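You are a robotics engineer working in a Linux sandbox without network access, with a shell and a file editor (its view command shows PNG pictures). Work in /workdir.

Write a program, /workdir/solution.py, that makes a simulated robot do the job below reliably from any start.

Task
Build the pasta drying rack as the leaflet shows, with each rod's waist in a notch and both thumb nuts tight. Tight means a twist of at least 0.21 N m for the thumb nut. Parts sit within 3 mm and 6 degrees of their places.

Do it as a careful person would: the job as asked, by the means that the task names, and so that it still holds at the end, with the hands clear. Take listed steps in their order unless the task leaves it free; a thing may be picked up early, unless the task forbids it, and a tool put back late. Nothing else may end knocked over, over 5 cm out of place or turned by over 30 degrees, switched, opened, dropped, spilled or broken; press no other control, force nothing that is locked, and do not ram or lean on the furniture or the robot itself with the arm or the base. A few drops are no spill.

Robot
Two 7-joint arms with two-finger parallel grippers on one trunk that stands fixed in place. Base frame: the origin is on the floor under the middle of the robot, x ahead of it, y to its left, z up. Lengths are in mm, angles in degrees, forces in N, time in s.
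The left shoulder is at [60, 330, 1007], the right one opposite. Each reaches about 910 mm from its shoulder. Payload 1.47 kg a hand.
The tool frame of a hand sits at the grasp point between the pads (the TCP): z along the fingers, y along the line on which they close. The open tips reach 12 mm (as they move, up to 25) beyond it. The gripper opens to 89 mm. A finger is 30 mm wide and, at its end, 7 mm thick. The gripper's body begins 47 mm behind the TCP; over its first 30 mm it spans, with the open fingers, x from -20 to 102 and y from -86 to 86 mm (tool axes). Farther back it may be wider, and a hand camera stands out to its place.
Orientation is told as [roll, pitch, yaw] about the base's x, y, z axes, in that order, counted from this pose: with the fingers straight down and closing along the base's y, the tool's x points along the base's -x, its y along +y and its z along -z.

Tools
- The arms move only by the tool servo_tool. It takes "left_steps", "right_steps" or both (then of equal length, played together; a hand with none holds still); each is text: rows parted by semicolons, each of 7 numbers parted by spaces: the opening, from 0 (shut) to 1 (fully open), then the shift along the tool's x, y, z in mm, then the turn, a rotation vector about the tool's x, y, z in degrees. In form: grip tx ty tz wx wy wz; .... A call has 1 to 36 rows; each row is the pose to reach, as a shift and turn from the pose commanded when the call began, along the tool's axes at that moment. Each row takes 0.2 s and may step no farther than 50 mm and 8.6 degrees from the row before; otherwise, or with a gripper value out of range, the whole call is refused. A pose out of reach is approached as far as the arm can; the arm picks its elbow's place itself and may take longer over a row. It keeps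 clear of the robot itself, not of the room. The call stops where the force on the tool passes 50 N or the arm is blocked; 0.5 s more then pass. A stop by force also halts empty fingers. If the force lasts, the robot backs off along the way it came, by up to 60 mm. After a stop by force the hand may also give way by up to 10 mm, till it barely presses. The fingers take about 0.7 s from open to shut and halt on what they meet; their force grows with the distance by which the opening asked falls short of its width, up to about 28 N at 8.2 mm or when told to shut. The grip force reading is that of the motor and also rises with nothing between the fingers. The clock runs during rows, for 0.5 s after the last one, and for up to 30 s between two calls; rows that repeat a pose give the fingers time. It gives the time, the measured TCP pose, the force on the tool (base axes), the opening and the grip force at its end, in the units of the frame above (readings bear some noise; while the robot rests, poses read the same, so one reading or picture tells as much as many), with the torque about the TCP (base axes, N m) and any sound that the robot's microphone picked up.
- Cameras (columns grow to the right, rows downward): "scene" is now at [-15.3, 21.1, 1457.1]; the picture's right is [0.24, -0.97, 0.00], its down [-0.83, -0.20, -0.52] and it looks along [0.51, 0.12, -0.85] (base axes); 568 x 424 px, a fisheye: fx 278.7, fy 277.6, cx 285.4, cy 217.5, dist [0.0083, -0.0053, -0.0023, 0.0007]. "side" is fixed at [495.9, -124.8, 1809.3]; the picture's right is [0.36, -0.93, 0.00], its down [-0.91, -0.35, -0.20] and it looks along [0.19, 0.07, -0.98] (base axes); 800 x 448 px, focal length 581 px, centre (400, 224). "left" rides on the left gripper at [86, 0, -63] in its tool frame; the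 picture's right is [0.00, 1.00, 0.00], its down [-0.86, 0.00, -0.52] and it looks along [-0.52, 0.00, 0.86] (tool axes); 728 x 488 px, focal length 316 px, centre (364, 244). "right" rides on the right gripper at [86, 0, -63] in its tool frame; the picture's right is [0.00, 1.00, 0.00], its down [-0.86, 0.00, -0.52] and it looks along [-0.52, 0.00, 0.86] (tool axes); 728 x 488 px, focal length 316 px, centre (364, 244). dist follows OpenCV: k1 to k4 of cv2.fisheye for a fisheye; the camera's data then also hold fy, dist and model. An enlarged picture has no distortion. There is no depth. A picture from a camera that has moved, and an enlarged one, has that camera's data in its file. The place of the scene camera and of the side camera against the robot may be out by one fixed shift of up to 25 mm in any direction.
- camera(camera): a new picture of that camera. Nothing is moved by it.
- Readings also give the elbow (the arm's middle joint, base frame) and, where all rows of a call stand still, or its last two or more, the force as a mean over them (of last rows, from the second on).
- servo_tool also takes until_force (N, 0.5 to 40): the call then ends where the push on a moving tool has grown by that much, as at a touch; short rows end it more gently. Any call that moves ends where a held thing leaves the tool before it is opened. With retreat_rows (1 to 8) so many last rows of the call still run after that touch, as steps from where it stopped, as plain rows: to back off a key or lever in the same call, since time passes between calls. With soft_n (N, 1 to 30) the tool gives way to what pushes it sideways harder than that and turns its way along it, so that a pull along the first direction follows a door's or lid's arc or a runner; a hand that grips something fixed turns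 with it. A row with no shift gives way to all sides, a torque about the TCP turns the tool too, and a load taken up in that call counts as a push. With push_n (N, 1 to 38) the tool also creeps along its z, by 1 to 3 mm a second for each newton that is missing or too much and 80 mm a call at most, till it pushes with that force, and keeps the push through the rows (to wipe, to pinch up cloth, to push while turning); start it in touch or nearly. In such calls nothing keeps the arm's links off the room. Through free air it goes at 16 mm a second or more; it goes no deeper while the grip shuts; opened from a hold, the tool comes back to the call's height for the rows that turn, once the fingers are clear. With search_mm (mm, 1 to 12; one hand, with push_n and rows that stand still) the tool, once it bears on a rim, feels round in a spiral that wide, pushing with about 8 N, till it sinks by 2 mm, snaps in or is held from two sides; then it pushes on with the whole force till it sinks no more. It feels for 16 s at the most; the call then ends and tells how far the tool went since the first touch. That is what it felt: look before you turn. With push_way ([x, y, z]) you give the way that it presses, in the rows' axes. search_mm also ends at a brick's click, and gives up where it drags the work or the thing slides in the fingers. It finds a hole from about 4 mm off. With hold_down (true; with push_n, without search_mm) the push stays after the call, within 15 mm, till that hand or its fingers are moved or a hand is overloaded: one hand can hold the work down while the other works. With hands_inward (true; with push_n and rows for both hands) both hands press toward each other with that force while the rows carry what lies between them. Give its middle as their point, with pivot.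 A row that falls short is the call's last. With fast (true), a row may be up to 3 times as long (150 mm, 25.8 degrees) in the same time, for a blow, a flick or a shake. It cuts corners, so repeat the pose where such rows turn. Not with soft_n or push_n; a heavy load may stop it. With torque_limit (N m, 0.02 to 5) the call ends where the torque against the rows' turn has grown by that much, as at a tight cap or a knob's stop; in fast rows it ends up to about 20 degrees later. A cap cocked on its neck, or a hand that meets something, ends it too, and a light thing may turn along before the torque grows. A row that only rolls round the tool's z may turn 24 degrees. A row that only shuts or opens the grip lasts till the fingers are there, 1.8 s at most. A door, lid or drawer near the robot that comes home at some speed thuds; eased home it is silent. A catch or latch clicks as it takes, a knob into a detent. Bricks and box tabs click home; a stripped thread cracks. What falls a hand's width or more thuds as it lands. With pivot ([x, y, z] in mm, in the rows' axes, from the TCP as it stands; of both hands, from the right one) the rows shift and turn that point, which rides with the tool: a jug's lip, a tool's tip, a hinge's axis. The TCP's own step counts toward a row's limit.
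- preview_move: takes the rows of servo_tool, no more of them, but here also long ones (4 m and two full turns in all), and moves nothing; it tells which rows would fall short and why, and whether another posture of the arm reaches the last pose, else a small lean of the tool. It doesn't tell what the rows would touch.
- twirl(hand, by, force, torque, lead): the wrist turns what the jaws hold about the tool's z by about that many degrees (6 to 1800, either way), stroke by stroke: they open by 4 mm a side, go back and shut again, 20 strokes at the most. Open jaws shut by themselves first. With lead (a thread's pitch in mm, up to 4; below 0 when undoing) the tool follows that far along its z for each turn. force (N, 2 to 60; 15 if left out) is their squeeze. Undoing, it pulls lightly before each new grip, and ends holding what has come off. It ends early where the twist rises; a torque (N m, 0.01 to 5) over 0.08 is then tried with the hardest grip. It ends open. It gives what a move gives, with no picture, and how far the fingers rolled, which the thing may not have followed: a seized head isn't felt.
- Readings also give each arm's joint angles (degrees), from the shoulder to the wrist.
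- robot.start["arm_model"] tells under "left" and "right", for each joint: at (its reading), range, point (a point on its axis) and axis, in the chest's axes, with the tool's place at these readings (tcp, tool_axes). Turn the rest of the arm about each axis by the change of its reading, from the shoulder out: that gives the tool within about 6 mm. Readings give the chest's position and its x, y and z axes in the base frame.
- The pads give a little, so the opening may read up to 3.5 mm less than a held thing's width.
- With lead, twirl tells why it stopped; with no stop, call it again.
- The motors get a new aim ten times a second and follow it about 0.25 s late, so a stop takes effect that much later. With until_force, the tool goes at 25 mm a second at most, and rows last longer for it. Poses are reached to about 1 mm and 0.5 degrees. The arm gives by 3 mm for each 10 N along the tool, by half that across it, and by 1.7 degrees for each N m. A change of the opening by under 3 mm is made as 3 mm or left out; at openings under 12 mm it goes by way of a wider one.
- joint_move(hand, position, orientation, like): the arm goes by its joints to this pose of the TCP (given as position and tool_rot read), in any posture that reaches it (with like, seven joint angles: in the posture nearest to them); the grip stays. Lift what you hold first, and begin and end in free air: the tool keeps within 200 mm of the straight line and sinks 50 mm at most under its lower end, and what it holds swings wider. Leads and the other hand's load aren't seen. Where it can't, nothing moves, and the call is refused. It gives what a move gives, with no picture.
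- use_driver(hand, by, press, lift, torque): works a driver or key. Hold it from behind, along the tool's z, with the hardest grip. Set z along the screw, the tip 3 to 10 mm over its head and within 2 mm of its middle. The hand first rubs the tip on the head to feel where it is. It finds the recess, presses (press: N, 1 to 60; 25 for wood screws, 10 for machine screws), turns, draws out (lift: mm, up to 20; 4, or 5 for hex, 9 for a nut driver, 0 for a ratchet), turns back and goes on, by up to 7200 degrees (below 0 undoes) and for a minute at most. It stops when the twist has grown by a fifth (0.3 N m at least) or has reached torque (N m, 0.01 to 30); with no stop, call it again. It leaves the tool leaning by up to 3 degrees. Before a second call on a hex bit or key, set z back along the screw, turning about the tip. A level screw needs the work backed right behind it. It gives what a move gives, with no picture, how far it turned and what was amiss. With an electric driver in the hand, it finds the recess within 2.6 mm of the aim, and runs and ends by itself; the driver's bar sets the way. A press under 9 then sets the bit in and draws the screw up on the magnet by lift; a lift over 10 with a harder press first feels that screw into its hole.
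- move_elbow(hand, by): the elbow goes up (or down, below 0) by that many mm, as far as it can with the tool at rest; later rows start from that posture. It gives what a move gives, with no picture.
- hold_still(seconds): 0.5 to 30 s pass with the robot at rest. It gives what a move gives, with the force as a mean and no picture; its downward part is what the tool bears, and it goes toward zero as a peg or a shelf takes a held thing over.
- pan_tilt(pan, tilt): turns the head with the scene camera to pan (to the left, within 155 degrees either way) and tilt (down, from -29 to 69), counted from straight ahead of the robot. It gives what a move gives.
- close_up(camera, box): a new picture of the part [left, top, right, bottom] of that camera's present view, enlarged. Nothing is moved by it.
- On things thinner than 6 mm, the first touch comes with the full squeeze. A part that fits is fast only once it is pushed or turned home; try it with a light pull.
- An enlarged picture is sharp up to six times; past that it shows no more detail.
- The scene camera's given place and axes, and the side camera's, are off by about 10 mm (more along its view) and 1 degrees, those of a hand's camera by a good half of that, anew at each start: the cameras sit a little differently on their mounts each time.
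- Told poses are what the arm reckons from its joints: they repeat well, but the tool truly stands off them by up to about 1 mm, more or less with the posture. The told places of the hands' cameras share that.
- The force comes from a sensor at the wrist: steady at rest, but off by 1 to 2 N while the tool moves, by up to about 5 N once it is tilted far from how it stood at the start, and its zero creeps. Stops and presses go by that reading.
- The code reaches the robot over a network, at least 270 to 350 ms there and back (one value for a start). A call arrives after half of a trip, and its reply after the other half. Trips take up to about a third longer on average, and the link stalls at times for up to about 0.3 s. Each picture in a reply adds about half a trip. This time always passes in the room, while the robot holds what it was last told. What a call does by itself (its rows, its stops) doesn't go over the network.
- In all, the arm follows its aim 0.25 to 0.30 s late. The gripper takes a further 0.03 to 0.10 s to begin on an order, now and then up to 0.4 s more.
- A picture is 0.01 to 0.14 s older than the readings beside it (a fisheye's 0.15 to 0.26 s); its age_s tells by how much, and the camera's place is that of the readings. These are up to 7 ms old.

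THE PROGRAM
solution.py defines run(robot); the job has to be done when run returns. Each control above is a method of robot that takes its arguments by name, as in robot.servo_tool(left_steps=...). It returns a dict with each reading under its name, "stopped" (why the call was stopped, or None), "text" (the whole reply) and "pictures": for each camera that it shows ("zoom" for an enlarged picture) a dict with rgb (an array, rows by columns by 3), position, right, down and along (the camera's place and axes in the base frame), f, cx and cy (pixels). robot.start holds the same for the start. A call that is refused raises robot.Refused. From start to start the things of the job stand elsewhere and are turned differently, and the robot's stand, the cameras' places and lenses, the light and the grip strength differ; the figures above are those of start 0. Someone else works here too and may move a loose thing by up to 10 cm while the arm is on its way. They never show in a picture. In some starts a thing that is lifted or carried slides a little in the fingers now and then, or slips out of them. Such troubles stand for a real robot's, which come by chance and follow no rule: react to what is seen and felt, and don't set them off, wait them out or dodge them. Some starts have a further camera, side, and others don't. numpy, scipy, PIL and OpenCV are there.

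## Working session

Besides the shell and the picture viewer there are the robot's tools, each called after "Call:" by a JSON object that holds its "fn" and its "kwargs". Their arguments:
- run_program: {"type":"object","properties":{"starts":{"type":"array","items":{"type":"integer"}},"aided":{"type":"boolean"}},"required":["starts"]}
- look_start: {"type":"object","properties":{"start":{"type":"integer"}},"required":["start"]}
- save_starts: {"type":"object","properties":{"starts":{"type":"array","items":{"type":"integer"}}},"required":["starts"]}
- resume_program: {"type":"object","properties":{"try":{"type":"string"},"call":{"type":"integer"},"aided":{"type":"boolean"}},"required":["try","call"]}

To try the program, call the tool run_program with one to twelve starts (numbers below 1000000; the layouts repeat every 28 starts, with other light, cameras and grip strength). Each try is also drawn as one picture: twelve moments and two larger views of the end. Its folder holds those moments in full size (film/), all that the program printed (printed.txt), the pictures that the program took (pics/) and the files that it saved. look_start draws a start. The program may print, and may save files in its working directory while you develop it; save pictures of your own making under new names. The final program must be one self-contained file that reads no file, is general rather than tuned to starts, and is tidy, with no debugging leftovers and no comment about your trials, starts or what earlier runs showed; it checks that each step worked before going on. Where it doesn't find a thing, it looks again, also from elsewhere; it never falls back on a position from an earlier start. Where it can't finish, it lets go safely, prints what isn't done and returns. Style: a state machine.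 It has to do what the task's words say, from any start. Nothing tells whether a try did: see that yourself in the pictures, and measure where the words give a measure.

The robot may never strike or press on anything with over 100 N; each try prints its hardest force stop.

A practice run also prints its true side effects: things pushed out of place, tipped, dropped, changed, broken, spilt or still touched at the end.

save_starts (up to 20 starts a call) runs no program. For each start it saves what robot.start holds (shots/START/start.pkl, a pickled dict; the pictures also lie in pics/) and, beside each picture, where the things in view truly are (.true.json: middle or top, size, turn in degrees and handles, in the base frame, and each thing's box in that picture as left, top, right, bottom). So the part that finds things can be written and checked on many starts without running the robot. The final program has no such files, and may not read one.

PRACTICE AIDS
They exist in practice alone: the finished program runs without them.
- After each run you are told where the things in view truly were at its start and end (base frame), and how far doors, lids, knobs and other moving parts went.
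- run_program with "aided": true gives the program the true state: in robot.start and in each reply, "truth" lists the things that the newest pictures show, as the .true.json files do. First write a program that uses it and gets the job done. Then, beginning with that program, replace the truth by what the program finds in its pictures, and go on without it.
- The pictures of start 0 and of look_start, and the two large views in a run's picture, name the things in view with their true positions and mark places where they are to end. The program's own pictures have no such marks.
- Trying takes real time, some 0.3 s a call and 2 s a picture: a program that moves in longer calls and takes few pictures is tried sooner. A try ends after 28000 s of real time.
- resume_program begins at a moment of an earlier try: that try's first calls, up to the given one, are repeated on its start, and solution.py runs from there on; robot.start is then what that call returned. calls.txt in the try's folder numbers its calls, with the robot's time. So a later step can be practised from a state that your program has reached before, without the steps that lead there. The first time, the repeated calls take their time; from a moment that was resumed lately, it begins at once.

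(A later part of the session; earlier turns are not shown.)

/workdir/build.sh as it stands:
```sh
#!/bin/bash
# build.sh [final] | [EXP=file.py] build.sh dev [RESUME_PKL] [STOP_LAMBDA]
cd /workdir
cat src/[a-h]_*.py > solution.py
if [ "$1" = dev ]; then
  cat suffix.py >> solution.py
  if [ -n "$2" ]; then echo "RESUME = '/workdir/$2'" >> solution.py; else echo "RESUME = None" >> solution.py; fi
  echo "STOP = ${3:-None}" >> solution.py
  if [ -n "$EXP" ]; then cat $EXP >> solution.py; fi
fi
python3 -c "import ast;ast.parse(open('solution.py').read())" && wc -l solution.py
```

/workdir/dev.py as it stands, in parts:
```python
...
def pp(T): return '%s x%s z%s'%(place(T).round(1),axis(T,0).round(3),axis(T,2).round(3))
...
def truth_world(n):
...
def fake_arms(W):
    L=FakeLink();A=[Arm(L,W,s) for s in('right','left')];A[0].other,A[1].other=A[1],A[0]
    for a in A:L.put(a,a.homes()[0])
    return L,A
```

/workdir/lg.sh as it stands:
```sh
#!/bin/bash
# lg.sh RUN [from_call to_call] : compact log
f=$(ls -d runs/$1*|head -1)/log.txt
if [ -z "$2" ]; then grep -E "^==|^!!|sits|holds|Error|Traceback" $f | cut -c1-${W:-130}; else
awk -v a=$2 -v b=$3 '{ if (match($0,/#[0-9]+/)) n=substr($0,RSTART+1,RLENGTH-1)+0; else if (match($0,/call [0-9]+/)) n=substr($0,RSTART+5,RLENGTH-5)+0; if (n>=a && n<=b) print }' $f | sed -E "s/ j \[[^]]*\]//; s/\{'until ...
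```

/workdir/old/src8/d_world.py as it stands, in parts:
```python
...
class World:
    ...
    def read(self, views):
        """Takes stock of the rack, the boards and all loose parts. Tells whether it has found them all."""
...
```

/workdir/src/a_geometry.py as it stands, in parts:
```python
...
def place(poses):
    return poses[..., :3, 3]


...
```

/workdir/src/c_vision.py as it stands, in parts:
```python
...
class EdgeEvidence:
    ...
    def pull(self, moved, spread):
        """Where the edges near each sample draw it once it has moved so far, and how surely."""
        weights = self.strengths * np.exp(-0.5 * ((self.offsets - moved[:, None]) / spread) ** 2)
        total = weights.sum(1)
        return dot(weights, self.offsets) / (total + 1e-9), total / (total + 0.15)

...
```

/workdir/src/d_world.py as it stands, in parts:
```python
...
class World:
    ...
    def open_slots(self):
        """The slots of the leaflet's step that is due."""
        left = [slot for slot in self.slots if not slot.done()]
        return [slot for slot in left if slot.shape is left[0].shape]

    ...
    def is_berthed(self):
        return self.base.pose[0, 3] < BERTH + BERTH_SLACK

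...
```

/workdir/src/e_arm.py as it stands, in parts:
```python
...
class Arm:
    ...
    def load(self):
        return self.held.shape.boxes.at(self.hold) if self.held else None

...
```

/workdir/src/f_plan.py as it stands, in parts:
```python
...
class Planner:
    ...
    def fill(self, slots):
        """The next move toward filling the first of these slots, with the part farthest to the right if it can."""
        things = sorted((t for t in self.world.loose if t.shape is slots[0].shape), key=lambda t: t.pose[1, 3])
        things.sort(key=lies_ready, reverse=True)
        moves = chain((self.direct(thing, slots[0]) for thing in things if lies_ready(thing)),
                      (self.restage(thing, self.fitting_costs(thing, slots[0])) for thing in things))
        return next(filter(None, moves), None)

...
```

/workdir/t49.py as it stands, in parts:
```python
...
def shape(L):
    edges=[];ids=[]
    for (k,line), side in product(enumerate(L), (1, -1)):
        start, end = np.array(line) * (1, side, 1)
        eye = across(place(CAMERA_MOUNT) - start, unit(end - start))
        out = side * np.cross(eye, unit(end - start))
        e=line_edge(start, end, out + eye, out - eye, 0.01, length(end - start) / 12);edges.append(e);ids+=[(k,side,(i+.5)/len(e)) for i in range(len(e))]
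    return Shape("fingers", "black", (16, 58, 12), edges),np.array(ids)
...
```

```bash
cd /workdir; W=150 ./lg.sh 040_start96 | grep -v " rod " | cut -c1-130; cat t58.out | cut -c1-200
```

```text
== survey call 569 real 0 
== choose call 641 real 231 
== inspect call 641 real 231 
== choose call 649 real 271 
== pick call 649 real 273 right rail -> [ 680. -360.  766.] x[1. 0. 0.] z[0. 0. 1.] g3
== set_down call 664 real 311 
== examine call 673 real 343 
== choose call 681 real 360 
== inspect call 681 real 360 
== choose call 689 real 374 
== sight call 689 real 374 
== pick call 705 real 398 right rail -> rail g3
== insert call 717 real 423 
    sits rail True [-0.4  0.1  0.9] 0.6
== release call 728 real 457 
    sits rail True [-0.6  0.4  0.3] 0.7
    holds rail True like 0.86
== choose call 732 real 465 
0 14s rpo:- rpo:- rbe:0.0 lro:2.2 lro:2.1 lro:2.0 lro:2.0 lro:2.0 lro:2.0 lro:2.0 lro:2.0 rra:0.0 rnu:- rnu:0.0 rnu:- lnu:0.0
4 5s rnu:- rpo:- rpo:- rbe:0.0 rro:2.1 lro:3.0 lro:2.0 lro:2.0 lro:2.0 lro:2.0 lro:2.0 lro:2.0 rra:0.0 rnu:0.0 rnu:1.0
8 25s rpo:- rpo:- rpo:- rpo:- rbe:0.0 rro:2.1 rro:2.0 rro:2.0 rro:2.0 rro:2.0 rro:2.0 rro:2.0 rro:2.0 rra:0.0 rnu:- rnu:0.0 rnu:- rnu:1.0
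9 5s rpo:- rpo:- rbe:0.0 rro:2.1 lro:2.1 lro:2.0 lro:2.0 lro:2.0 lro:2.0 lro:2.0 lro:2.0 rra:0.0 rnu:0.0 rnu:0.0 lnu:-
10 7s rpo:- rpo:- rbe:0.0 rro:2.2 rro:2.1 rro:2.0 rro:2.0 lro:2.0 lro:2.0 lro:2.0 lro:2.0 rra:0.0 rnu:- rnu:0.0 rnu:- rnu:1.1
16 8s rpo:- rpo:- rbe:0.0 rro:2.1 lro:2.0 lro:2.0 lro:2.0 lro:2.0 lro:2.0 lro:2.0 lro:2.0 rra:0.0 rnu:- rnu:0.0 rnu:- rnu:1.0
18 5s rpo:- rpo:- rbe:0.0 lro:2.0 lro:2.0 lro:2.0 lro:2.0 lro:2.0 lro:2.0 lro:2.0 lro:2.0 rra:0.0 rnu:0.0 rnu:0.0 lnu:-
19 6s rnu:- rpo:- rpo:- rbe:0.0 lro:2.1 lro:2.1 lro:2.0 lro:2.0 lro:2.0 lro:2.0 lro:2.0 lro:2.0 rra:0.0 rnu:0.0 rnu:0.0 lnu:-
23 5s rnu:- rpo:- rpo:- rbe:0.0 rro:2.1 rro:2.0 rro:2.0 rro:2.0 rro:2.0 rro:2.0 lro:2.0 lro:2.0 rra:0.0 rnu:0.0 rnu:- rnu:1.0
24 4s rpo:- rpo:- rbe:0.0 rro:2.1 lro:2.0 lro:2.0 lro:2.0 lro:2.0 lro:2.0 lro:2.0 lro:2.0 rra:0.0 rnu:0.0 rnu:0.0 lnu:-
26 47s rpo:- rpo:- rpo:- rpo:- rbe:0.0 rro:2.1 rro:2.0 rro:2.0 rro:2.0 rro:2.0 rro:2.0 rro:2.0 rro:2.0 rra:0.0 rnu:0.0 rnu:- rnu:- rnu:1.0
27 8s rpo:- rpo:- rbe:0.0 rro:2.2 rro:2.1 lro:2.0 lro:2.0 lro:2.0 lro:2.0 lro:2.0 lro:2.0 rra:0.0 rnu:0.0 rnu:- rnu:0.0 lnu:-
```

```bash
cd /workdir && ./build.sh final && awk 'length>120 {print FNR": "length}' solution.py; python3 - <<'E'
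import ast,re,collections
s=open('solution.py').read();t=ast.parse(s)
words=collections.Counter(re.findall(r'[A-Za-z_]\w*',s))
defs=set()
for n in ast.walk(t):
    if isinstance(n,(ast.FunctionDef,ast.ClassDef)): defs.add(n.name)
    elif isinstance(n,ast.Name) and isinstance(n.ctx,ast.Store): defs.add(n.id)
    elif isinstance(n,ast.Attribute) and isinstance(n.ctx,ast.Store): defs.add(n.attr)
    elif isinstance(n,ast.arg): defs.add(n.arg)
    elif isinstance(n,ast.alias): defs.add(n.asname or n.name)
print('once:',[d for d in defs if words[d]<2])
for f in ast.walk(t):
    if isinstance(f,ast.FunctionDef):
        st={n.id for n in ast.walk(f) if isinstance(n,ast.Name) and isinstance(n.ctx,ast.Store)}|{a.arg for a in f.args.args}
        ld={n.id for n in ast.walk(f) if isinstance(n,ast.Name) and isinstance(n.ctx,ast.Load)}
        if st-ld-{'_','self'}: print(f.name,st-ld)
E
grep -nE "open\(|pickle|truth|start [0-9]|trial run|TODO" solution.py; mkdir -p old/src11 && cp src/[a-h]_*.py old/src11/; cp solution.py old/final11.py
```

```text
2273 solution.py
once: ['__add__', '__str__']
```

Call:
{"fn": "run_program", "kwargs": {"starts": [110,111,112,116,120,121,122,123,128,130,131,135], "aided": false}}

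```text
start 110: the program ran to its end; ended at 1591 s after 801 calls; force stops 0; side effects: none; picture: runs/041_start110/film.png
truly, at the start (base frame, mm): pasta rack base middle [745.0, -243.0, 754.0], turned -91.0 degrees; square post middle [727.0, -572.0, 771.0], turned -93.0 degrees; square post middle [725.0, -622.0, 771.0], turned -93.0 degrees; notched beam middle [730.0, -460.0, 770.0], turned -3.0 degrees; clamp rail middle [727.0, -518.0, 766.0], turned -3.0 degrees; drying rod middle [687.0, 196.0, 768.0], turned -88.0 degrees; drying rod middle [688.0, 165.0, 768.0], turned -88.0 degrees; drying rod middle [689.0, 134.0, 768.0], turned -88.0 degrees; drying rod middle [690.0, 103.0, 768.0], turned -88.0 degrees; drying rod middle [691.0, 72.0, 768.0], turned -88.0 degrees; drying rod middle [692.0, 41.0, 768.0], turned -88.0 degrees; drying rod middle [693.0, 10.0, 768.0], turned -88.0 degrees; drying rod middle [694.0, -21.0, 768.0], turned -88.0 degrees; thumb nut middle [790.0, -734.0, 748.0], turned 124.0 degrees; thumb nut middle [570.0, -700.0, 748.0], turned 161.0 degrees; rack rod board middle [691.0, 88.0, 754.0], turned -88.0 degrees
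truly, at the end (base frame, mm): pasta rack base middle [601.0, -240.0, 754.0], turned -91.0 degrees; square post middle [602.0, -123.0, 868.0], turned -3.0 degrees; square post middle [600.0, -358.0, 868.0], turned -2.0 degrees; notched beam middle [600.0, -240.0, 961.0], turned 89.0 degrees; clamp rail middle [600.0, -240.0, 977.0], turned 89.0 degrees; drying rod middle [600.0, -146.0, 966.0], turned -89.0 degrees; drying rod middle [600.0, -173.0, 966.0], turned -89.0 degrees; drying rod middle [600.0, -200.0, 966.0], turned -89.0 degrees; drying rod middle [600.0, -227.0, 966.0], turned -89.0 degrees; drying rod middle [600.0, -254.0, 966.0], turned -89.0 degrees; drying rod middle [599.0, -281.0, 966.0], turned -89.0 degrees; drying rod middle [599.0, -308.0, 966.0], turned -90.0 degrees; drying rod middle [599.0, -335.0, 966.0], turned -90.0 degrees; thumb nut middle [602.0, -123.0, 991.0], turned 117.0 degrees; thumb nut middle [600.0, -358.0, 991.0], turned 169.0 degrees; rack frame board middle [727.0, -564.0, 750.0], turned -92.0 degrees
Setback in set_down: the nut slipped out of the fingers.
The rack is built and both thumb nuts are tight.

start 111: the program ran to its end; ended at 1279 s after 633 calls; force stops 0; side effects: none; picture: runs/041_start111/film.png
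truly, at the start (base frame, mm): pasta rack base middle [774.0, -60.0, 754.0], turned -89.0 degrees; square post middle [717.0, -358.0, 771.0], turned -89.0 degrees; square post middle [718.0, -408.0, 771.0], turned -89.0 degrees; notched beam middle [714.0, -246.0, 770.0], turned 1.0 degrees; clamp rail middle [714.0, -304.0, 766.0], turned 1.0 degrees; drying rod middle [675.0, 362.0, 768.0], turned -87.0 degrees; drying rod middle [676.0, 331.0, 768.0], turned -87.0 degrees; drying rod middle [678.0, 300.0, 768.0], turned -87.0 degrees; drying rod middle [680.0, 269.0, 768.0], turned -87.0 degrees; drying rod middle [682.0, 238.0, 768.0], turned -87.0 degrees; drying rod middle [684.0, 207.0, 768.0], turned -87.0 degrees; drying rod middle [686.0, 176.0, 768.0], turned -87.0 degrees; drying rod middle [688.0, 145.0, 768.0], turned -87.0 degrees; thumb nut middle [732.0, -519.0, 748.0], turned 127.0 degrees; thumb nut middle [835.0, -498.0, 748.0], turned 26.0 degrees
truly, at the end (base frame, mm): pasta rack base middle [607.0, -59.0, 754.0], turned -89.0 degrees; square post middle [608.0, -177.0, 868.0], turned -1.0 degrees; square post middle [605.0, 58.0, 869.0], turned -1.0 degrees; notched beam middle [607.0, -60.0, 961.0], turned 91.0 degrees; clamp rail middle [606.0, -60.0, 977.0], turned 91.0 degrees; drying rod middle [605.0, 35.0, 966.0], turned -88.0 degrees; drying rod middle [605.0, 7.0, 966.0], turned -89.0 degrees; drying rod middle [605.0, -19.0, 966.0], turned -89.0 degrees; drying rod middle [606.0, -46.0, 966.0], turned -88.0 degrees; drying rod middle [606.0, -73.0, 966.0], turned -89.0 degrees; drying rod middle [606.0, -100.0, 966.0], turned -88.0 degrees; drying rod middle [607.0, -127.0, 966.0], turned -90.0 degrees; drying rod middle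 [608.0, -154.0, 966.0], turned -89.0 degrees; thumb nut middle [608.0, -177.0, 991.0], turned 111.0 degrees; thumb nut middle [605.0, 58.0, 991.0], turned 80.0 degrees
The rack is built and both thumb nuts are tight.

start 112: the program ran to its end; ended at 1990 s after 1025 calls; force stops 0; side effects: none; picture: runs/041_start112/film.png
truly, at the start (base frame, mm): pasta rack base middle [762.0, -49.0, 754.0], turned -91.0 degrees; square post middle [707.0, -358.0, 771.0], turned -90.0 degrees; square post middle [707.0, -408.0, 771.0], turned -90.0 degrees; notched beam middle [705.0, -246.0, 770.0], turned 0.0 degrees; clamp rail middle [705.0, -304.0, 766.0], turned 0.0 degrees; drying rod middle [675.0, 369.0, 768.0], turned -82.0 degrees; drying rod middle [679.0, 339.0, 768.0], turned -82.0 degrees; drying rod middle [683.0, 308.0, 768.0], turned -82.0 degrees; drying rod middle [687.0, 277.0, 768.0], turned -82.0 degrees; drying rod middle [692.0, 246.0, 768.0], turned -82.0 degrees; drying rod middle [696.0, 216.0, 768.0], turned -82.0 degrees; drying rod middle [700.0, 185.0, 768.0], turned -82.0 degrees; drying rod middle [704.0, 154.0, 768.0], turned -82.0 degrees; thumb nut middle [696.0, -492.0, 753.0], turned -1.0 degrees; thumb nut middle [776.0, -511.0, 748.0], turned 28.0 degrees; rack rod board middle [690.0, 262.0, 754.0], turned -82.0 degrees
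truly, at the end (base frame, mm): pasta rack base middle [607.0, -49.0, 754.0], turned -91.0 degrees; square post middle [605.0, -167.0, 868.0], turned -3.0 degrees; square post middle [610.0, 68.0, 868.0], turned -3.0 degrees; notched beam middle [607.0, -49.0, 961.0], turned 89.0 degrees; clamp rail middle [607.0, -49.0, 977.0], turned 89.0 degrees; drying rod middle [609.0, 45.0, 966.0], turned -90.0 degrees; drying rod middle [608.0, 19.0, 966.0], turned -92.0 degrees; drying rod middle [608.0, -8.0, 966.0], turned -92.0 degrees; drying rod middle [608.0, -35.0, 966.0], turned -92.0 degrees; drying rod middle [607.0, -62.0, 966.0], turned -92.0 degrees; drying rod middle [607.0, -89.0, 966.0], turned -92.0 degrees; drying rod middle [605.0, -116.0, 966.0], turned -92.0 degrees; drying rod middle [605.0, -143.0, 966.0], turned -93.0 degrees; thumb nut middle [610.0, 68.0, 991.0], turned 64.0 degrees; thumb nut middle [605.0, -167.0, 991.0], turned 1.0 degrees
Setback in insert: the post slipped out of the fingers.
Setback in set_down: the post slipped out of the fingers.
Setback in pick: the rod slipped out of the fingers.
Setback in set_down: the nut slipped out of the fingers.
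Setback in set_down: the nut slipped out of the fingers.
The rack is built and both thumb nuts are tight.

start 116: the program ran to its end; ended at 1259 s after 603 calls; force stops 0; side effects: none; picture: runs/041_start116/film.png
truly, at the start (base frame, mm): pasta rack base middle [768.0, -174.0, 754.0], turned -94.0 degrees; square post middle [731.0, -482.0, 771.0], turned -88.0 degrees; square post middle [733.0, -532.0, 771.0], turned -88.0 degrees; notched beam middle [725.0, -370.0, 770.0], turned 2.0 degrees; clamp rail middle [727.0, -428.0, 766.0], turned 2.0 degrees; drying rod middle [707.0, 276.0, 768.0], turned -84.0 degrees; drying rod middle [710.0, 245.0, 768.0], turned -84.0 degrees; drying rod middle [713.0, 214.0, 768.0], turned -84.0 degrees; drying rod middle [716.0, 183.0, 768.0], turned -84.0 degrees; drying rod middle [719.0, 152.0, 768.0], turned -84.0 degrees; drying rod middle [722.0, 121.0, 768.0], turned -84.0 degrees; drying rod middle [725.0, 91.0, 768.0], turned -84.0 degrees; drying rod middle [728.0, 60.0, 768.0], turned -84.0 degrees; thumb nut middle [575.0, -250.0, 748.0], turned 145.0 degrees; thumb nut middle [627.0, -583.0, 760.0], turned -109.0 degrees
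truly, at the end (base frame, mm): pasta rack base middle [606.0, -169.0, 754.0], turned -91.0 degrees; square post middle [603.0, -287.0, 868.0], turned -4.0 degrees; square post middle [609.0, -51.0, 868.0], turned -3.0 degrees; notched beam middle [606.0, -169.0, 961.0], turned 88.0 degrees; clamp rail middle [606.0, -169.0, 977.0], turned 89.0 degrees; drying rod middle [608.0, -75.0, 966.0], turned -90.0 degrees; drying rod middle [607.0, -102.0, 966.0], turned -90.0 degrees; drying rod middle [606.0, -129.0, 966.0], turned -90.0 degrees; drying rod middle [606.0, -156.0, 966.0], turned -90.0 degrees; drying rod middle [605.0, -183.0, 966.0], turned -90.0 degrees; drying rod middle [604.0, -210.0, 966.0], turned -90.0 degrees; drying rod middle [603.0, -237.0, 966.0], turned -90.0 degrees; drying rod middle [602.0, -264.0, 966.0], turned -90.0 degrees; thumb nut middle [603.0, -287.0, 991.0], turned 136.0 degrees; thumb nut middle [609.0, -51.0, 991.0], turned -133.0 degrees; rack frame board middle [728.0, -474.0, 750.0], turned -88.0 degrees
The rack is built and both thumb nuts are tight.

start 120: the program ran to its end; ended at 1440 s after 723 calls; force stops 0; side effects: none; picture: runs/041_start120/film.png
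truly, at the start (base frame, mm): pasta rack base middle [734.0, -250.0, 754.0], turned -86.0 degrees; square post middle [728.0, -565.0, 771.0], turned -92.0 degrees; square post middle [726.0, -615.0, 771.0], turned -92.0 degrees; notched beam middle [730.0, -453.0, 770.0], turned -2.0 degrees; clamp rail middle [728.0, -511.0, 766.0], turned -2.0 degrees; drying rod middle [673.0, 197.0, 768.0], turned -84.0 degrees; drying rod middle [677.0, 166.0, 768.0], turned -84.0 degrees; drying rod middle [680.0, 135.0, 768.0], turned -84.0 degrees; drying rod middle [684.0, 104.0, 768.0], turned -84.0 degrees; drying rod middle [687.0, 73.0, 768.0], turned -84.0 degrees; drying rod middle [691.0, 43.0, 768.0], turned -84.0 degrees; drying rod middle [694.0, 12.0, 768.0], turned -84.0 degrees; drying rod middle [697.0, -19.0, 768.0], turned -84.0 degrees; thumb nut middle [750.0, -701.0, 750.0], turned 122.0 degrees; thumb nut middle [591.0, -693.0, 750.0], turned -109.0 degrees
truly, at the end (base frame, mm): pasta rack base middle [601.0, -256.0, 754.0], turned -88.0 degrees; square post middle [603.0, -374.0, 869.0], turned 0.0 degrees; square post middle [597.0, -139.0, 869.0], turned 0.0 degrees; notched beam middle [600.0, -256.0, 961.0], turned -88.0 degrees; clamp rail middle [600.0, -257.0, 977.0], turned 92.0 degrees; drying rod middle [603.0, -350.0, 966.0], turned -89.0 degrees; drying rod middle [602.0, -324.0, 966.0], turned -89.0 degrees; drying rod middle [601.0, -297.0, 966.0], turned -89.0 degrees; drying rod middle [600.0, -270.0, 966.0], turned -89.0 degrees; drying rod middle [599.0, -243.0, 966.0], turned -89.0 degrees; drying rod middle [598.0, -216.0, 966.0], turned -89.0 degrees; drying rod middle [597.0, -189.0, 966.0], turned -87.0 degrees; drying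 rod middle [597.0, -162.0, 966.0], turned -87.0 degrees; thumb nut middle [603.0, -374.0, 991.0], turned -175.0 degrees; thumb nut middle [596.0, -139.0, 991.0], turned -142.0 degrees; rack frame board middle [726.0, -557.0, 750.0], turned -92.0 degrees
Setback in set_down: something is in the way of the post.
The rack is built and both thumb nuts are tight.

start 121: the program ran to its end; ended at 1446 s after 719 calls; force stops 0; side effects: none; picture: runs/041_start121/film.png
truly, at the start (base frame, mm): pasta rack base middle [746.0, -55.0, 754.0], turned -94.0 degrees; square post middle [707.0, -358.0, 771.0], turned -90.0 degrees; square post middle [707.0, -408.0, 771.0], turned -90.0 degrees; notched beam middle [705.0, -246.0, 770.0], turned 0.0 degrees; clamp rail middle [705.0, -304.0, 766.0], turned 0.0 degrees; drying rod middle [726.0, 364.0, 768.0], turned -97.0 degrees; drying rod middle [722.0, 333.0, 768.0], turned -97.0 degrees; drying rod middle [718.0, 302.0, 768.0], turned -97.0 degrees; drying rod middle [714.0, 272.0, 768.0], turned -97.0 degrees; drying rod middle [711.0, 241.0, 768.0], turned -97.0 degrees; drying rod middle [707.0, 210.0, 768.0], turned -97.0 degrees; drying rod middle [703.0, 179.0, 768.0], turned -97.0 degrees; drying rod middle [699.0, 149.0, 768.0], turned -97.0 degrees; thumb nut middle [708.0, -473.0, 760.0], turned 3.0 degrees; thumb nut middle [595.0, -522.0, 748.0], turned 147.0 degrees; rack rod board middle [712.0, 256.0, 754.0], turned -97.0 degrees
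truly, at the end (base frame, mm): pasta rack base middle [605.0, -54.0, 754.0], turned -92.0 degrees; square post middle [602.0, -172.0, 868.0], turned -3.0 degrees; square post middle [608.0, 64.0, 868.0], turned -4.0 degrees; notched beam middle [605.0, -53.0, 961.0], turned 88.0 degrees; clamp rail middle [604.0, -53.0, 977.0], turned 89.0 degrees; drying rod middle [606.0, 41.0, 966.0], turned -91.0 degrees; drying rod middle [606.0, 14.0, 966.0], turned -91.0 degrees; drying rod middle [605.0, -13.0, 966.0], turned -90.0 degrees; drying rod middle [604.0, -39.0, 966.0], turned -92.0 degrees; drying rod middle [604.0, -67.0, 966.0], turned -91.0 degrees; drying rod middle [603.0, -94.0, 966.0], turned -92.0 degrees; drying rod middle [603.0, -120.0, 966.0], turned -92.0 degrees; drying rod middle [602.0, -148.0, 966.0], turned -90.0 degrees; thumb nut middle [608.0, 64.0, 991.0], turned 32.0 degrees; thumb nut middle [602.0, -172.0, 991.0], turned 124.0 degrees
Setback in insert: the rod slipped out of the fingers.
Setback in insert: the rod slipped out of the fingers.
The rack is built and both thumb nuts are tight.

start 122: the program ran to its end; ended at 1311 s after 634 calls; force stops 0; side effects: none; picture: runs/041_start122/film.png
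truly, at the start (base frame, mm): pasta rack base middle [751.0, -97.0, 754.0], turned -88.0 degrees; square post middle [705.0, -424.0, 771.0], turned -78.0 degrees; square post middle [715.0, -473.0, 771.0], turned -78.0 degrees; notched beam middle [678.0, -315.0, 770.0], turned 12.0 degrees; clamp rail middle [691.0, -372.0, 766.0], turned 12.0 degrees; drying rod middle [697.0, 319.0, 768.0], turned -94.0 degrees; drying rod middle [695.0, 288.0, 768.0], turned -94.0 degrees; drying rod middle [693.0, 257.0, 768.0], turned -94.0 degrees; drying rod middle [691.0, 226.0, 768.0], turned -94.0 degrees; drying rod middle [688.0, 195.0, 768.0], turned -94.0 degrees; drying rod middle [686.0, 165.0, 768.0], turned -94.0 degrees; drying rod middle [684.0, 134.0, 768.0], turned -94.0 degrees; drying rod middle [682.0, 103.0, 768.0], turned -94.0 degrees; thumb nut middle [538.0, -468.0, 753.0], turned -85.0 degrees; thumb nut middle [831.0, -532.0, 751.0], turned -111.0 degrees; rack frame board middle [700.0, -416.0, 750.0], turned -78.0 degrees
truly, at the end (base frame, mm): pasta rack base middle [608.0, -96.0, 754.0], turned -88.0 degrees; square post middle [613.0, -214.0, 868.0], turned 0.0 degrees; square post middle [603.0, 22.0, 868.0], turned 0.0 degrees; notched beam middle [608.0, -97.0, 961.0], turned 92.0 degrees; clamp rail middle [608.0, -97.0, 977.0], turned 92.0 degrees; drying rod middle [604.0, -2.0, 966.0], turned -86.0 degrees; drying rod middle [605.0, -29.0, 966.0], turned -88.0 degrees; drying rod middle [606.0, -56.0, 966.0], turned -87.0 degrees; drying rod middle [607.0, -83.0, 966.0], turned -87.0 degrees; drying rod middle [608.0, -110.0, 966.0], turned -87.0 degrees; drying rod middle [610.0, -137.0, 966.0], turned -87.0 degrees; drying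 rod middle [612.0, -164.0, 966.0], turned -87.0 degrees; drying rod middle [612.0, -191.0, 966.0], turned -87.0 degrees; thumb nut middle [603.0, 22.0, 991.0], turned 145.0 degrees; thumb nut middle [613.0, -214.0, 991.0], turned -91.0 degrees; rack frame board middle [700.0, -416.0, 750.0], turned -78.0 degrees
The rack is built and both thumb nuts are tight.

start 123: the program ran to its end; ended at 1246 s after 649 calls; force stops 0; side effects: none; picture: runs/041_start123/film.png
truly, at the start (base frame, mm): pasta rack base middle [740.0, -200.0, 754.0], turned -90.0 degrees; square post middle [684.0, -501.0, 771.0], turned -92.0 degrees; square post middle [682.0, -551.0, 771.0], turned -92.0 degrees; notched beam middle [684.0, -389.0, 770.0], turned -2.0 degrees; clamp rail middle [683.0, -447.0, 766.0], turned -2.0 degrees; drying rod middle [694.0, 207.0, 768.0], turned -91.0 degrees; drying rod middle [693.0, 176.0, 768.0], turned -91.0 degrees; drying rod middle [693.0, 145.0, 768.0], turned -91.0 degrees; drying rod middle [692.0, 114.0, 768.0], turned -91.0 degrees; drying rod middle [691.0, 83.0, 768.0], turned -91.0 degrees; drying rod middle [691.0, 52.0, 768.0], turned -91.0 degrees; drying rod middle [690.0, 21.0, 768.0], turned -91.0 degrees; drying rod middle [690.0, -10.0, 768.0], turned -91.0 degrees; thumb nut middle [590.0, -631.0, 750.0], turned -71.0 degrees; thumb nut middle [742.0, -695.0, 748.0], turned -59.0 degrees; rack frame board middle [681.0, -493.0, 750.0], turned -92.0 degrees
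truly, at the end (base frame, mm): pasta rack base middle [601.0, -200.0, 754.0], turned -90.0 degrees; square post middle [601.0, -318.0, 868.0], turned -2.0 degrees; square post middle [602.0, -82.0, 868.0], turned -2.0 degrees; notched beam middle [602.0, -199.0, 961.0], turned 90.0 degrees; clamp rail middle [601.0, -200.0, 977.0], turned 90.0 degrees; drying rod middle [602.0, -105.0, 966.0], turned -90.0 degrees; drying rod middle [602.0, -132.0, 966.0], turned -90.0 degrees; drying rod middle [601.0, -159.0, 966.0], turned -91.0 degrees; drying rod middle [601.0, -186.0, 966.0], turned -89.0 degrees; drying rod middle [602.0, -213.0, 966.0], turned -91.0 degrees; drying rod middle [602.0, -240.0, 966.0], turned -91.0 degrees; drying rod middle [602.0, -267.0, 966.0], turned -91.0 degrees; drying rod middle [602.0, -294.0, 966.0], turned -90.0 degrees; thumb nut middle [602.0, -82.0, 991.0], turned -81.0 degrees; thumb nut middle [601.0, -318.0, 991.0], turned -50.0 degrees; rack frame board middle [681.0, -493.0, 750.0], turned -92.0 degrees
The rack is built and both thumb nuts are tight.

start 128: the program ran to its end; ended at 1468 s after 736 calls; force stops 0; side effects: none; picture: runs/041_start128/film.png
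truly, at the start (base frame, mm): pasta rack base middle [731.0, -156.0, 754.0], turned -103.0 degrees; square post middle [700.0, -498.0, 771.0], turned -87.0 degrees; square post middle [703.0, -548.0, 771.0], turned -87.0 degrees; notched beam middle [692.0, -386.0, 770.0], turned 3.0 degrees; clamp rail middle [695.0, -444.0, 766.0], turned 3.0 degrees; drying rod middle [723.0, 279.0, 768.0], turned -91.0 degrees; drying rod middle [723.0, 248.0, 768.0], turned -91.0 degrees; drying rod middle [722.0, 217.0, 768.0], turned -91.0 degrees; drying rod middle [722.0, 186.0, 768.0], turned -91.0 degrees; drying rod middle [722.0, 155.0, 768.0], turned -91.0 degrees; drying rod middle [721.0, 124.0, 768.0], turned -91.0 degrees; drying rod middle [721.0, 93.0, 768.0], turned -91.0 degrees; drying rod middle [720.0, 62.0, 768.0], turned -91.0 degrees; thumb nut middle [652.0, -633.0, 751.0], turned 56.0 degrees; thumb nut middle [778.0, -633.0, 748.0], turned -69.0 degrees; rack rod board middle [722.0, 170.0, 754.0], turned -91.0 degrees
truly, at the end (base frame, mm): pasta rack base middle [600.0, -141.0, 754.0], turned -92.0 degrees; square post middle [597.0, -259.0, 868.0], turned -4.0 degrees; square post middle [604.0, -23.0, 868.0], turned -4.0 degrees; notched beam middle [600.0, -141.0, 961.0], turned 88.0 degrees; clamp rail middle [600.0, -141.0, 977.0], turned 88.0 degrees; drying rod middle [603.0, -46.0, 966.0], turned -92.0 degrees; drying rod middle [602.0, -73.0, 966.0], turned -91.0 degrees; drying rod middle [601.0, -100.0, 966.0], turned -91.0 degrees; drying rod middle [600.0, -127.0, 966.0], turned -91.0 degrees; drying rod middle [599.0, -154.0, 966.0], turned -92.0 degrees; drying rod middle [599.0, -181.0, 966.0], turned -92.0 degrees; drying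 rod middle [598.0, -208.0, 966.0], turned -92.0 degrees; drying rod middle [598.0, -235.0, 966.0], turned -92.0 degrees; thumb nut middle [604.0, -23.0, 991.0], turned 77.0 degrees; thumb nut middle [597.0, -259.0, 991.0], turned -92.0 degrees; rack frame board middle [697.0, -490.0, 750.0], turned -87.0 degrees
Setback in pick: the rail slipped out of the fingers.
The rack is built and both thumb nuts are tight.

start 130: the program ran to its end; ended at 1212 s after 616 calls; force stops 0; side effects: none; picture: runs/041_start130/film.png
truly, at the start (base frame, mm): pasta rack base middle [740.0, -50.0, 754.0], turned -90.0 degrees; square post middle [707.0, -358.0, 771.0], turned -90.0 degrees; square post middle [707.0, -408.0, 771.0], turned -90.0 degrees; notched beam middle [705.0, -246.0, 770.0], turned 0.0 degrees; clamp rail middle [705.0, -304.0, 766.0], turned 0.0 degrees; drying rod middle [728.0, 393.0, 768.0], turned -98.0 degrees; drying rod middle [724.0, 362.0, 768.0], turned -98.0 degrees; drying rod middle [720.0, 331.0, 768.0], turned -98.0 degrees; drying rod middle [715.0, 300.0, 768.0], turned -98.0 degrees; drying rod middle [711.0, 270.0, 768.0], turned -98.0 degrees; drying rod middle [707.0, 239.0, 768.0], turned -98.0 degrees; drying rod middle [703.0, 208.0, 768.0], turned -98.0 degrees; drying rod middle [699.0, 177.0, 768.0], turned -98.0 degrees; thumb nut middle [629.0, -494.0, 751.0], turned 132.0 degrees; thumb nut middle [565.0, -514.0, 748.0], turned -82.0 degrees; rack rod board middle [713.0, 285.0, 754.0], turned -98.0 degrees
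truly, at the end (base frame, mm): pasta rack base middle [603.0, -51.0, 754.0], turned -90.0 degrees; square post middle [602.0, -169.0, 868.0], turned -2.0 degrees; square post middle [603.0, 67.0, 868.0], turned -2.0 degrees; notched beam middle [602.0, -50.0, 961.0], turned 90.0 degrees; clamp rail middle [602.0, -50.0, 977.0], turned 90.0 degrees; drying rod middle [603.0, 44.0, 966.0], turned -90.0 degrees; drying rod middle [602.0, 17.0, 966.0], turned -90.0 degrees; drying rod middle [602.0, -10.0, 966.0], turned -90.0 degrees; drying rod middle [602.0, -37.0, 966.0], turned -90.0 degrees; drying rod middle [602.0, -64.0, 966.0], turned -89.0 degrees; drying rod middle [601.0, -91.0, 966.0], turned -90.0 degrees; drying rod middle [601.0, -118.0, 966.0], turned -89.0 degrees; drying rod middle [601.0, -145.0, 966.0], turned -89.0 degrees; thumb nut middle [603.0, 67.0, 991.0], turned -171.0 degrees; thumb nut middle [602.0, -169.0, 991.0], turned -103.0 degrees
The rack is built and both thumb nuts are tight.

start 131: the program ran to its end; ended at 1580 s after 827 calls; force stops 0; side effects: none; picture: runs/041_start131/film.png
truly, at the start (base frame, mm): pasta rack base middle [734.0, -50.0, 754.0], turned -84.0 degrees; square post middle [697.0, -369.0, 771.0], turned -94.0 degrees; square post middle [693.0, -419.0, 771.0], turned -94.0 degrees; notched beam middle [701.0, -257.0, 770.0], turned -4.0 degrees; clamp rail middle [698.0, -315.0, 766.0], turned -4.0 degrees; drying rod middle [703.0, 375.0, 768.0], turned -88.0 degrees; drying rod middle [704.0, 345.0, 768.0], turned -88.0 degrees; drying rod middle [705.0, 314.0, 768.0], turned -88.0 degrees; drying rod middle [706.0, 283.0, 768.0], turned -88.0 degrees; drying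 rod middle [707.0, 252.0, 768.0], turned -88.0 degrees; drying rod middle [708.0, 221.0, 768.0], turned -88.0 degrees; drying rod middle [710.0, 190.0, 768.0], turned -88.0 degrees; drying rod middle [711.0, 159.0, 768.0], turned -88.0 degrees; thumb nut middle [559.0, -162.0, 748.0], turned -18.0 degrees; thumb nut middle [751.0, -546.0, 748.0], turned -67.0 degrees; rack rod board middle [707.0, 267.0, 754.0], turned -88.0 degrees
truly, at the end (base frame, mm): pasta rack base middle [604.0, -51.0, 754.0], turned -89.0 degrees; square post middle [605.0, -169.0, 868.0], turned -1.0 degrees; square post middle [603.0, 67.0, 868.0], turned -2.0 degrees; notched beam middle [603.0, -52.0, 961.0], turned 91.0 degrees; clamp rail middle [604.0, -52.0, 977.0], turned 91.0 degrees; drying rod middle [602.0, 43.0, 966.0], turned -88.0 degrees; drying rod middle [602.0, 16.0, 966.0], turned -88.0 degrees; drying rod middle [602.0, -11.0, 966.0], turned -89.0 degrees; drying rod middle [603.0, -38.0, 966.0], turned -88.0 degrees; drying rod middle [603.0, -65.0, 966.0], turned -88.0 degrees; drying rod middle [603.0, -92.0, 966.0], turned -88.0 degrees; drying rod middle [603.0, -119.0, 966.0], turned -89.0 degrees; drying rod middle [604.0, -146.0, 966.0], turned -88.0 degrees; thumb nut middle [605.0, -169.0, 991.0], turned -43.0 degrees; thumb nut middle [602.0, 67.0, 991.0], turned -78.0 degrees
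Setback in pick: the post slipped out of the fingers.
Setback in insert: the rod slipped out of the fingers.
Setback in pick: the rod slipped out of the fingers.
The rack is built and both thumb nuts are tight.

start 135: the program ran to its end; ended at 1300 s after 668 calls; force stops 0; side effects: none; picture: runs/041_start135/film.png
truly, at the start (base frame, mm): pasta rack base middle [747.0, -205.0, 754.0], turned -87.0 degrees; square post middle [709.0, -525.0, 771.0], turned -88.0 degrees; square post middle [711.0, -575.0, 771.0], turned -88.0 degrees; notched beam middle [702.0, -414.0, 770.0], turned 2.0 degrees; clamp rail middle [705.0, -472.0, 766.0], turned 2.0 degrees; drying rod middle [702.0, 239.0, 768.0], turned -84.0 degrees; drying rod middle [706.0, 209.0, 768.0], turned -84.0 degrees; drying rod middle [709.0, 178.0, 768.0], turned -84.0 degrees; drying rod middle [713.0, 147.0, 768.0], turned -84.0 degrees; drying rod middle [716.0, 116.0, 768.0], turned -84.0 degrees; drying rod middle [720.0, 85.0, 768.0], turned -84.0 degrees; drying rod middle [723.0, 55.0, 768.0], turned -84.0 degrees; drying rod middle [727.0, 24.0, 768.0], turned -84.0 degrees; thumb nut middle [569.0, -282.0, 748.0], turned 142.0 degrees; thumb nut middle [816.0, -639.0, 760.0], turned -47.0 degrees; rack rod board middle [714.0, 132.0, 754.0], turned -84.0 degrees
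truly, at the end (base frame, mm): pasta rack base middle [605.0, -207.0, 754.0], turned -90.0 degrees; square post middle [604.0, -324.0, 868.0], turned -2.0 degrees; square post middle [605.0, -89.0, 868.0], turned -2.0 degrees; notched beam middle [604.0, -207.0, 961.0], turned 90.0 degrees; clamp rail middle [604.0, -207.0, 977.0], turned 90.0 degrees; drying rod middle [603.0, -112.0, 966.0], turned -89.0 degrees; drying rod middle [603.0, -140.0, 966.0], turned -90.0 degrees; drying rod middle [603.0, -167.0, 966.0], turned -90.0 degrees; drying rod middle [603.0, -193.0, 966.0], turned -90.0 degrees; drying rod middle [603.0, -220.0, 966.0], turned -89.0 degrees; drying rod middle [604.0, -247.0, 966.0], turned -89.0 degrees; drying rod middle [604.0, -274.0, 966.0], turned -89.0 degrees; drying rod middle [604.0, -301.0, 966.0], turned -89.0 degrees; thumb nut middle [604.0, -324.0, 991.0], turned 119.0 degrees; thumb nut middle [605.0, -89.0, 991.0], turned -25.0 degrees; rack frame board middle [707.0, -518.0, 750.0], turned -88.0 degrees
The rack is built and both thumb nuts are tight.
```

```bash
cd /workdir && cmp solution.py old/final11.py && echo "solution.py = tested build"; ls runs | tail -13 | tr '\n' ' '; echo; ls runs/041_start112 runs/041_start112/film; grep -i twirl runs/041_start112/calls.txt | cut -c1-330
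```

```text
solution.py = tested build
040_start96 041_start110 041_start111 041_start112 041_start116 041_start120 041_start121 041_start122 041_start123 041_start128 041_start130 041_start131 041_start135 
runs/041_start112:
calls.txt
film
film.png
pics
printed.txt
solution.py

runs/041_start112/film:
00_0s.png
01_66s.png
02_118s.png
03_173s.png
04_300s.png
05_460s.png
06_702s.png
07_963s.png
08_1190s.png
09_1394s.png
10_1769s.png
11_1990s.png
927 1581.0 s twirl
929 1643.8 s twirl
931 1679.8 s twirl
1007 1874.7 s twirl
1009 1936.3 s twirl
1011 1971.1 s twirl
```

View /workdir/runs/041_start112/film.png

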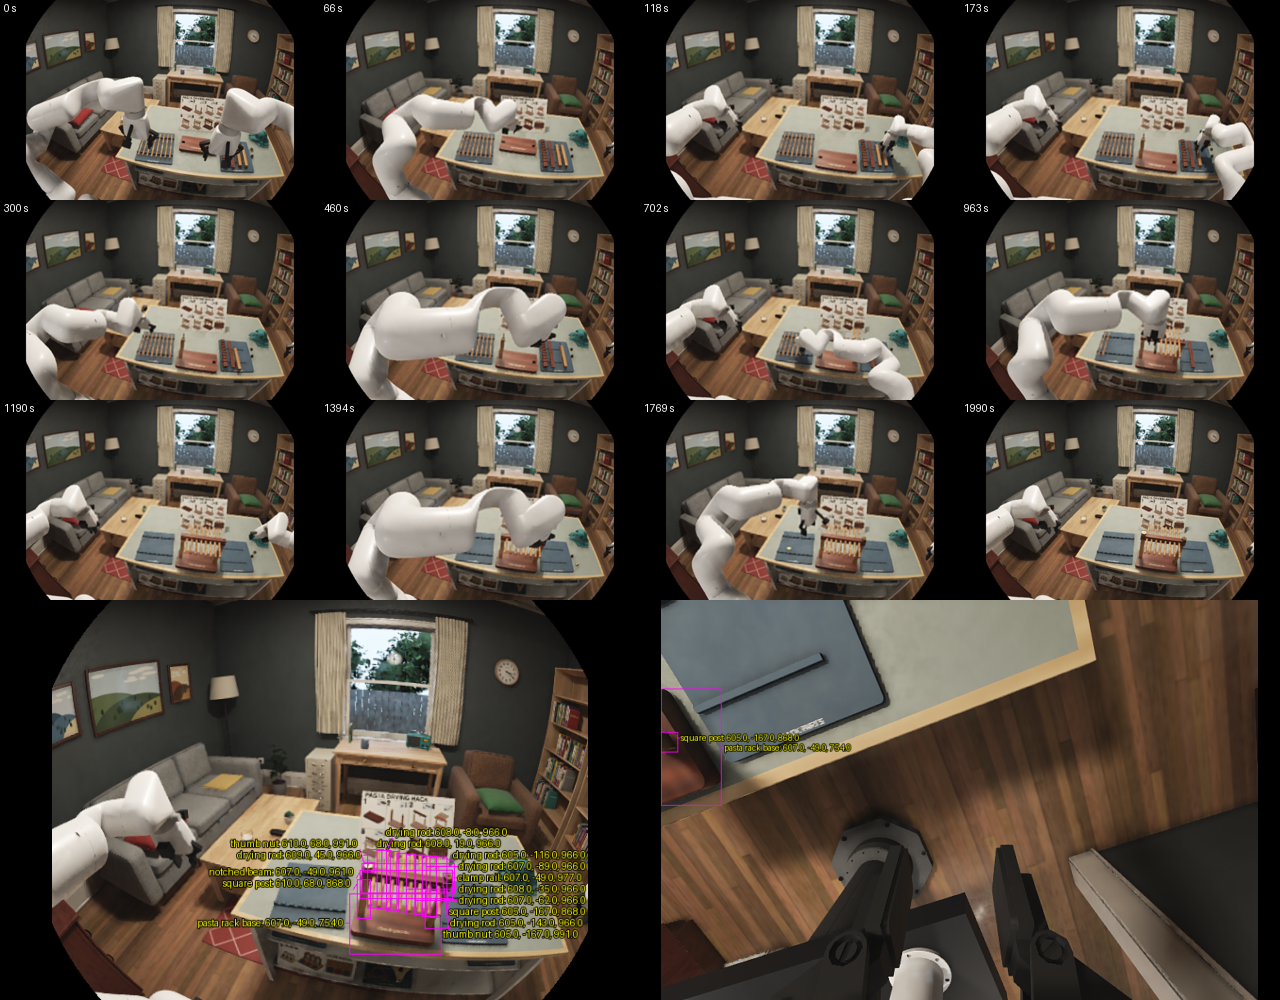

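```bash
cd /workdir && r=runs/041_start120; ls $r/pics | grep -v json | head -40 | tr '\n' ' '; echo; sed -n 45,135p $r/calls.txt | cut -c1-110 | grep -vE "preview|hold_still" | tr '\n' '|'; echo; cat > t68.py <<'E'
import warnings;warnings.simplefilter('ignore')
from dev import *
for n in (8,26):
    W=truth_world(n);L,A=fake_arms(W);P=Planner(W,A)
    while not W.is_berthed(): W.base.pose=P.pull().end
    m=P.fill(W.open_slots());print(n,m.arm.side,pp(m.thing.pose),'->',m.slot or pp(m.pose),[(b.shape.name,place(b.pose).round()) for b in W.boards])
E
timeout 300 python3 t68.py
```

```text
000_left.png 000_right.png 000_scene.png 000_side.png 007_right.png 012_right.png 017_right.png 024_left.png 029_left.png 037_right.png 054_right.png 059_right.png 067_right.png 070_right.png 080_right.png 088_right.png 092_right.png 102_right.png 106_right.png 111_right.png 116_right.png 119_right.png 129_right.png 137_right.png 141_right.png 150_right.png 154_right.png 164_right.png 172_right.png 177_right.png 181_right.png 186_right.png 190_right.png 199_right.png 208_right.png 213_right.png 217_right.png 221_right.png 225_right.png 230_right.png 
45 98.7 s servo_tool|47 100.4 s camera|49 113.5 s servo_tool|50 115.2 s servo_tool|51 116.4 s servo_tool|53 118.0 s camera|54 120.0 s servo_tool|56 121.6 s camera|57 123.1 s servo_tool|58 125.3 s servo_tool|59 126.8 s servo_tool|60 128.7 s servo_tool|62 134.3 s servo_tool|64 135.9 s camera|65 137.6 s servo_tool|66 138.9 s servo_tool|67 141.2 s servo_tool|69 153.9 s servo_tool|71 155.5 s camera|73 157.7 s servo_tool|75 159.3 s camera|76 161.0 s servo_tool|77 162.9 s servo_tool|78 164.3 s servo_tool|79 166.6 s servo_tool|81 168.5 s servo_tool|83 170.2 s camera|85 172.9 s servo_tool|87 174.5 s camera|89 177.8 s servo_tool|91 179.4 s camera|93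 182.6 s servo_tool|94 183.9 s servo_tool|96 185.5 s camera|97 187.2 s servo_tool|99 188.9 s camera|100 190.4 s servo_tool|101 192.6 s servo_tool|102 194.1 s servo_tool|103 196.0 s servo_tool|105 201.6 s servo_tool|107 203.3 s camera|108 205.0 s servo_tool|109 206.3 s servo_tool|110 207.5 s servo_tool|111 208.8 s servo_tool|112 211.8 s servo_tool|114 213.4 s camera|115 215.2 s servo_tool|116 217.5 s servo_tool|118 219.1 s camera|119 229.7 s move_elbow|121 235.5 s servo_tool|122 237.4 s servo_tool|123 238.8 s servo_tool|124 240.1 s servo_tool|126 241.7 s camera|127 243.3 s servo_tool|129 244.9 s camera|130 246.4 s servo_tool|131 247.7 s servo_tool|132 249.9 s servo_tool|133 251.6 s servo_tool|134 253.4 s servo_tool|
8 right [ 706.  -614.3  771. ] x[ 0.999 -0.035  0.   ] z[0. 0. 1.] -> [ 740. -260.  751.] x[0. 1. 0.] z[0. 0. 1.] [('frame board', array([ 726., -557.,  746.])), ('rod board', array([685.,  89., 746.]))]
26 right [ 705. -621.  771.] x[ 0.999 -0.052  0.   ] z[0. 0. 1.] -> [ 740. -280.  751.] x[0. 1. 0.] z[0. 0. 1.] [('frame board', array([ 725., -564.,  746.])), ('rod board', array([690.,  88., 746.]))]
```

View /workdir/runs/041_start120/film.png

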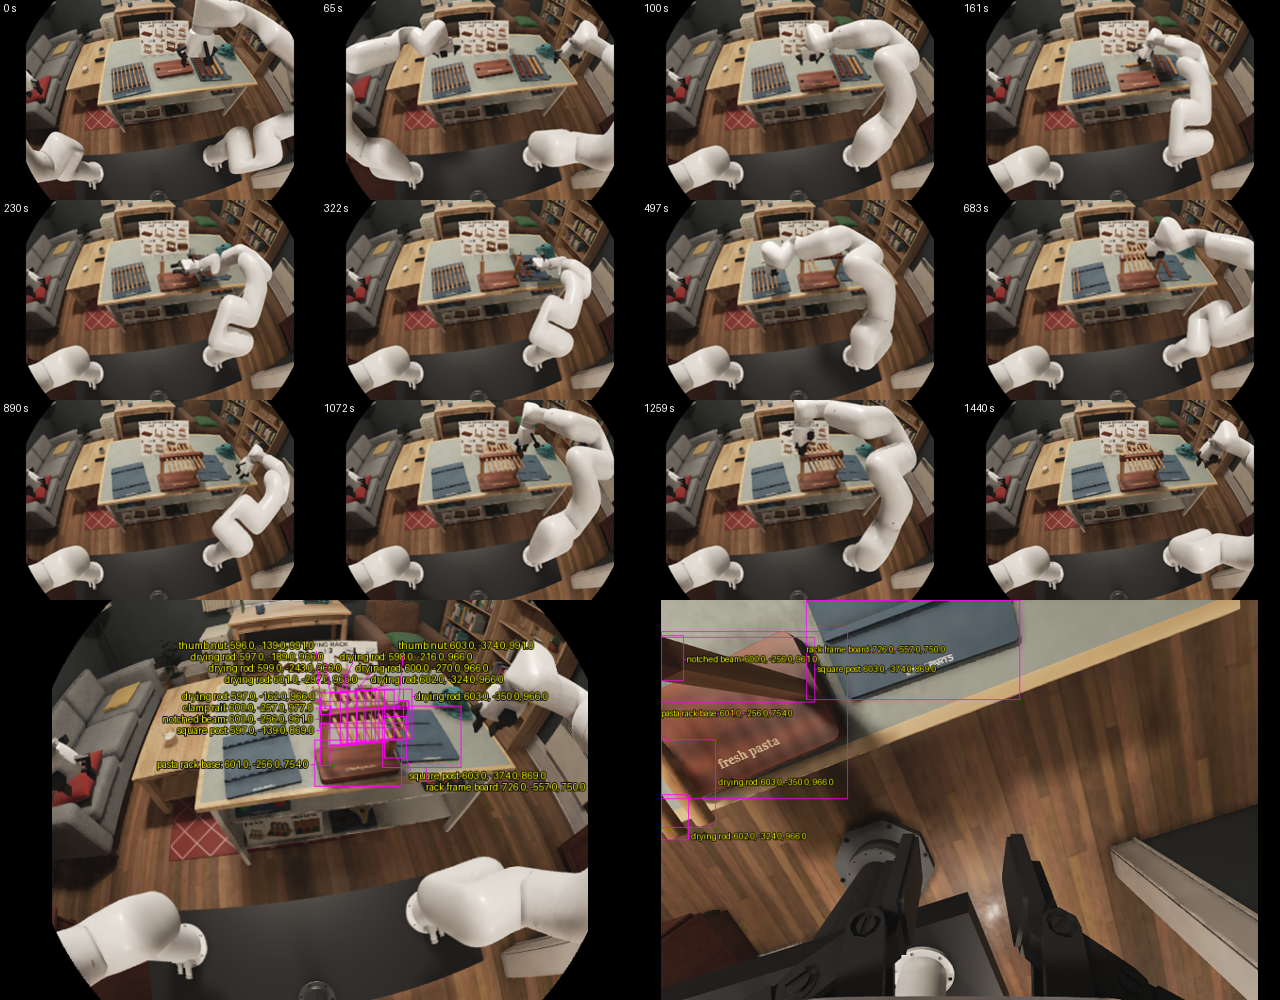

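```bash
cd /workdir && python3 - <<'E'
import cv2,numpy as np,json
r='runs/041_start120/pics/';ims=[]
for n in (70,80,88,92,102,106):
    im=cv2.imread(r+'%03d_right.png'%n);j=json.load(open(r+'%03d_right.json'%n));print(n,j.get('position'))
    cv2.putText(im,str(n),(8,28),0,1,(0,255,255),2);ims.append(cv2.resize(im,None,fx=.7,fy=.7))
cv2.imwrite('v/o.png',np.vstack([np.hstack(ims[:3]),np.hstack(ims[3:])]))
E
cat runs/041_start*/printed.txt | sort | uniq -c; grep -l slipped runs/041_start*/printed.txt | wc -l; grep -h slipped runs/041_start*/printed.txt | wc -l
```

```text
70 [744.1, -617.5, 914.5]
80 [758.0, -250.9, 894.9]
88 [758.4, -248.0, 894.2]
92 [758.2, -248.8, 903.4]
102 [713.6, -310.4, 932.1]
106 [790.8, -264.9, 886.4]
      1 Setback in insert: the post slipped out of the fingers.
      3 Setback in insert: the rod slipped out of the fingers.
      1 Setback in pick: the post slipped out of the fingers.
      1 Setback in pick: the rail slipped out of the fingers.
      2 Setback in pick: the rod slipped out of the fingers.
      1 Setback in set_down: something is in the way of the post.
      3 Setback in set_down: the nut slipped out of the fingers.
      1 Setback in set_down: the post slipped out of the fingers.
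     12 The rack is built and both thumb nuts are tight.
5
12
```

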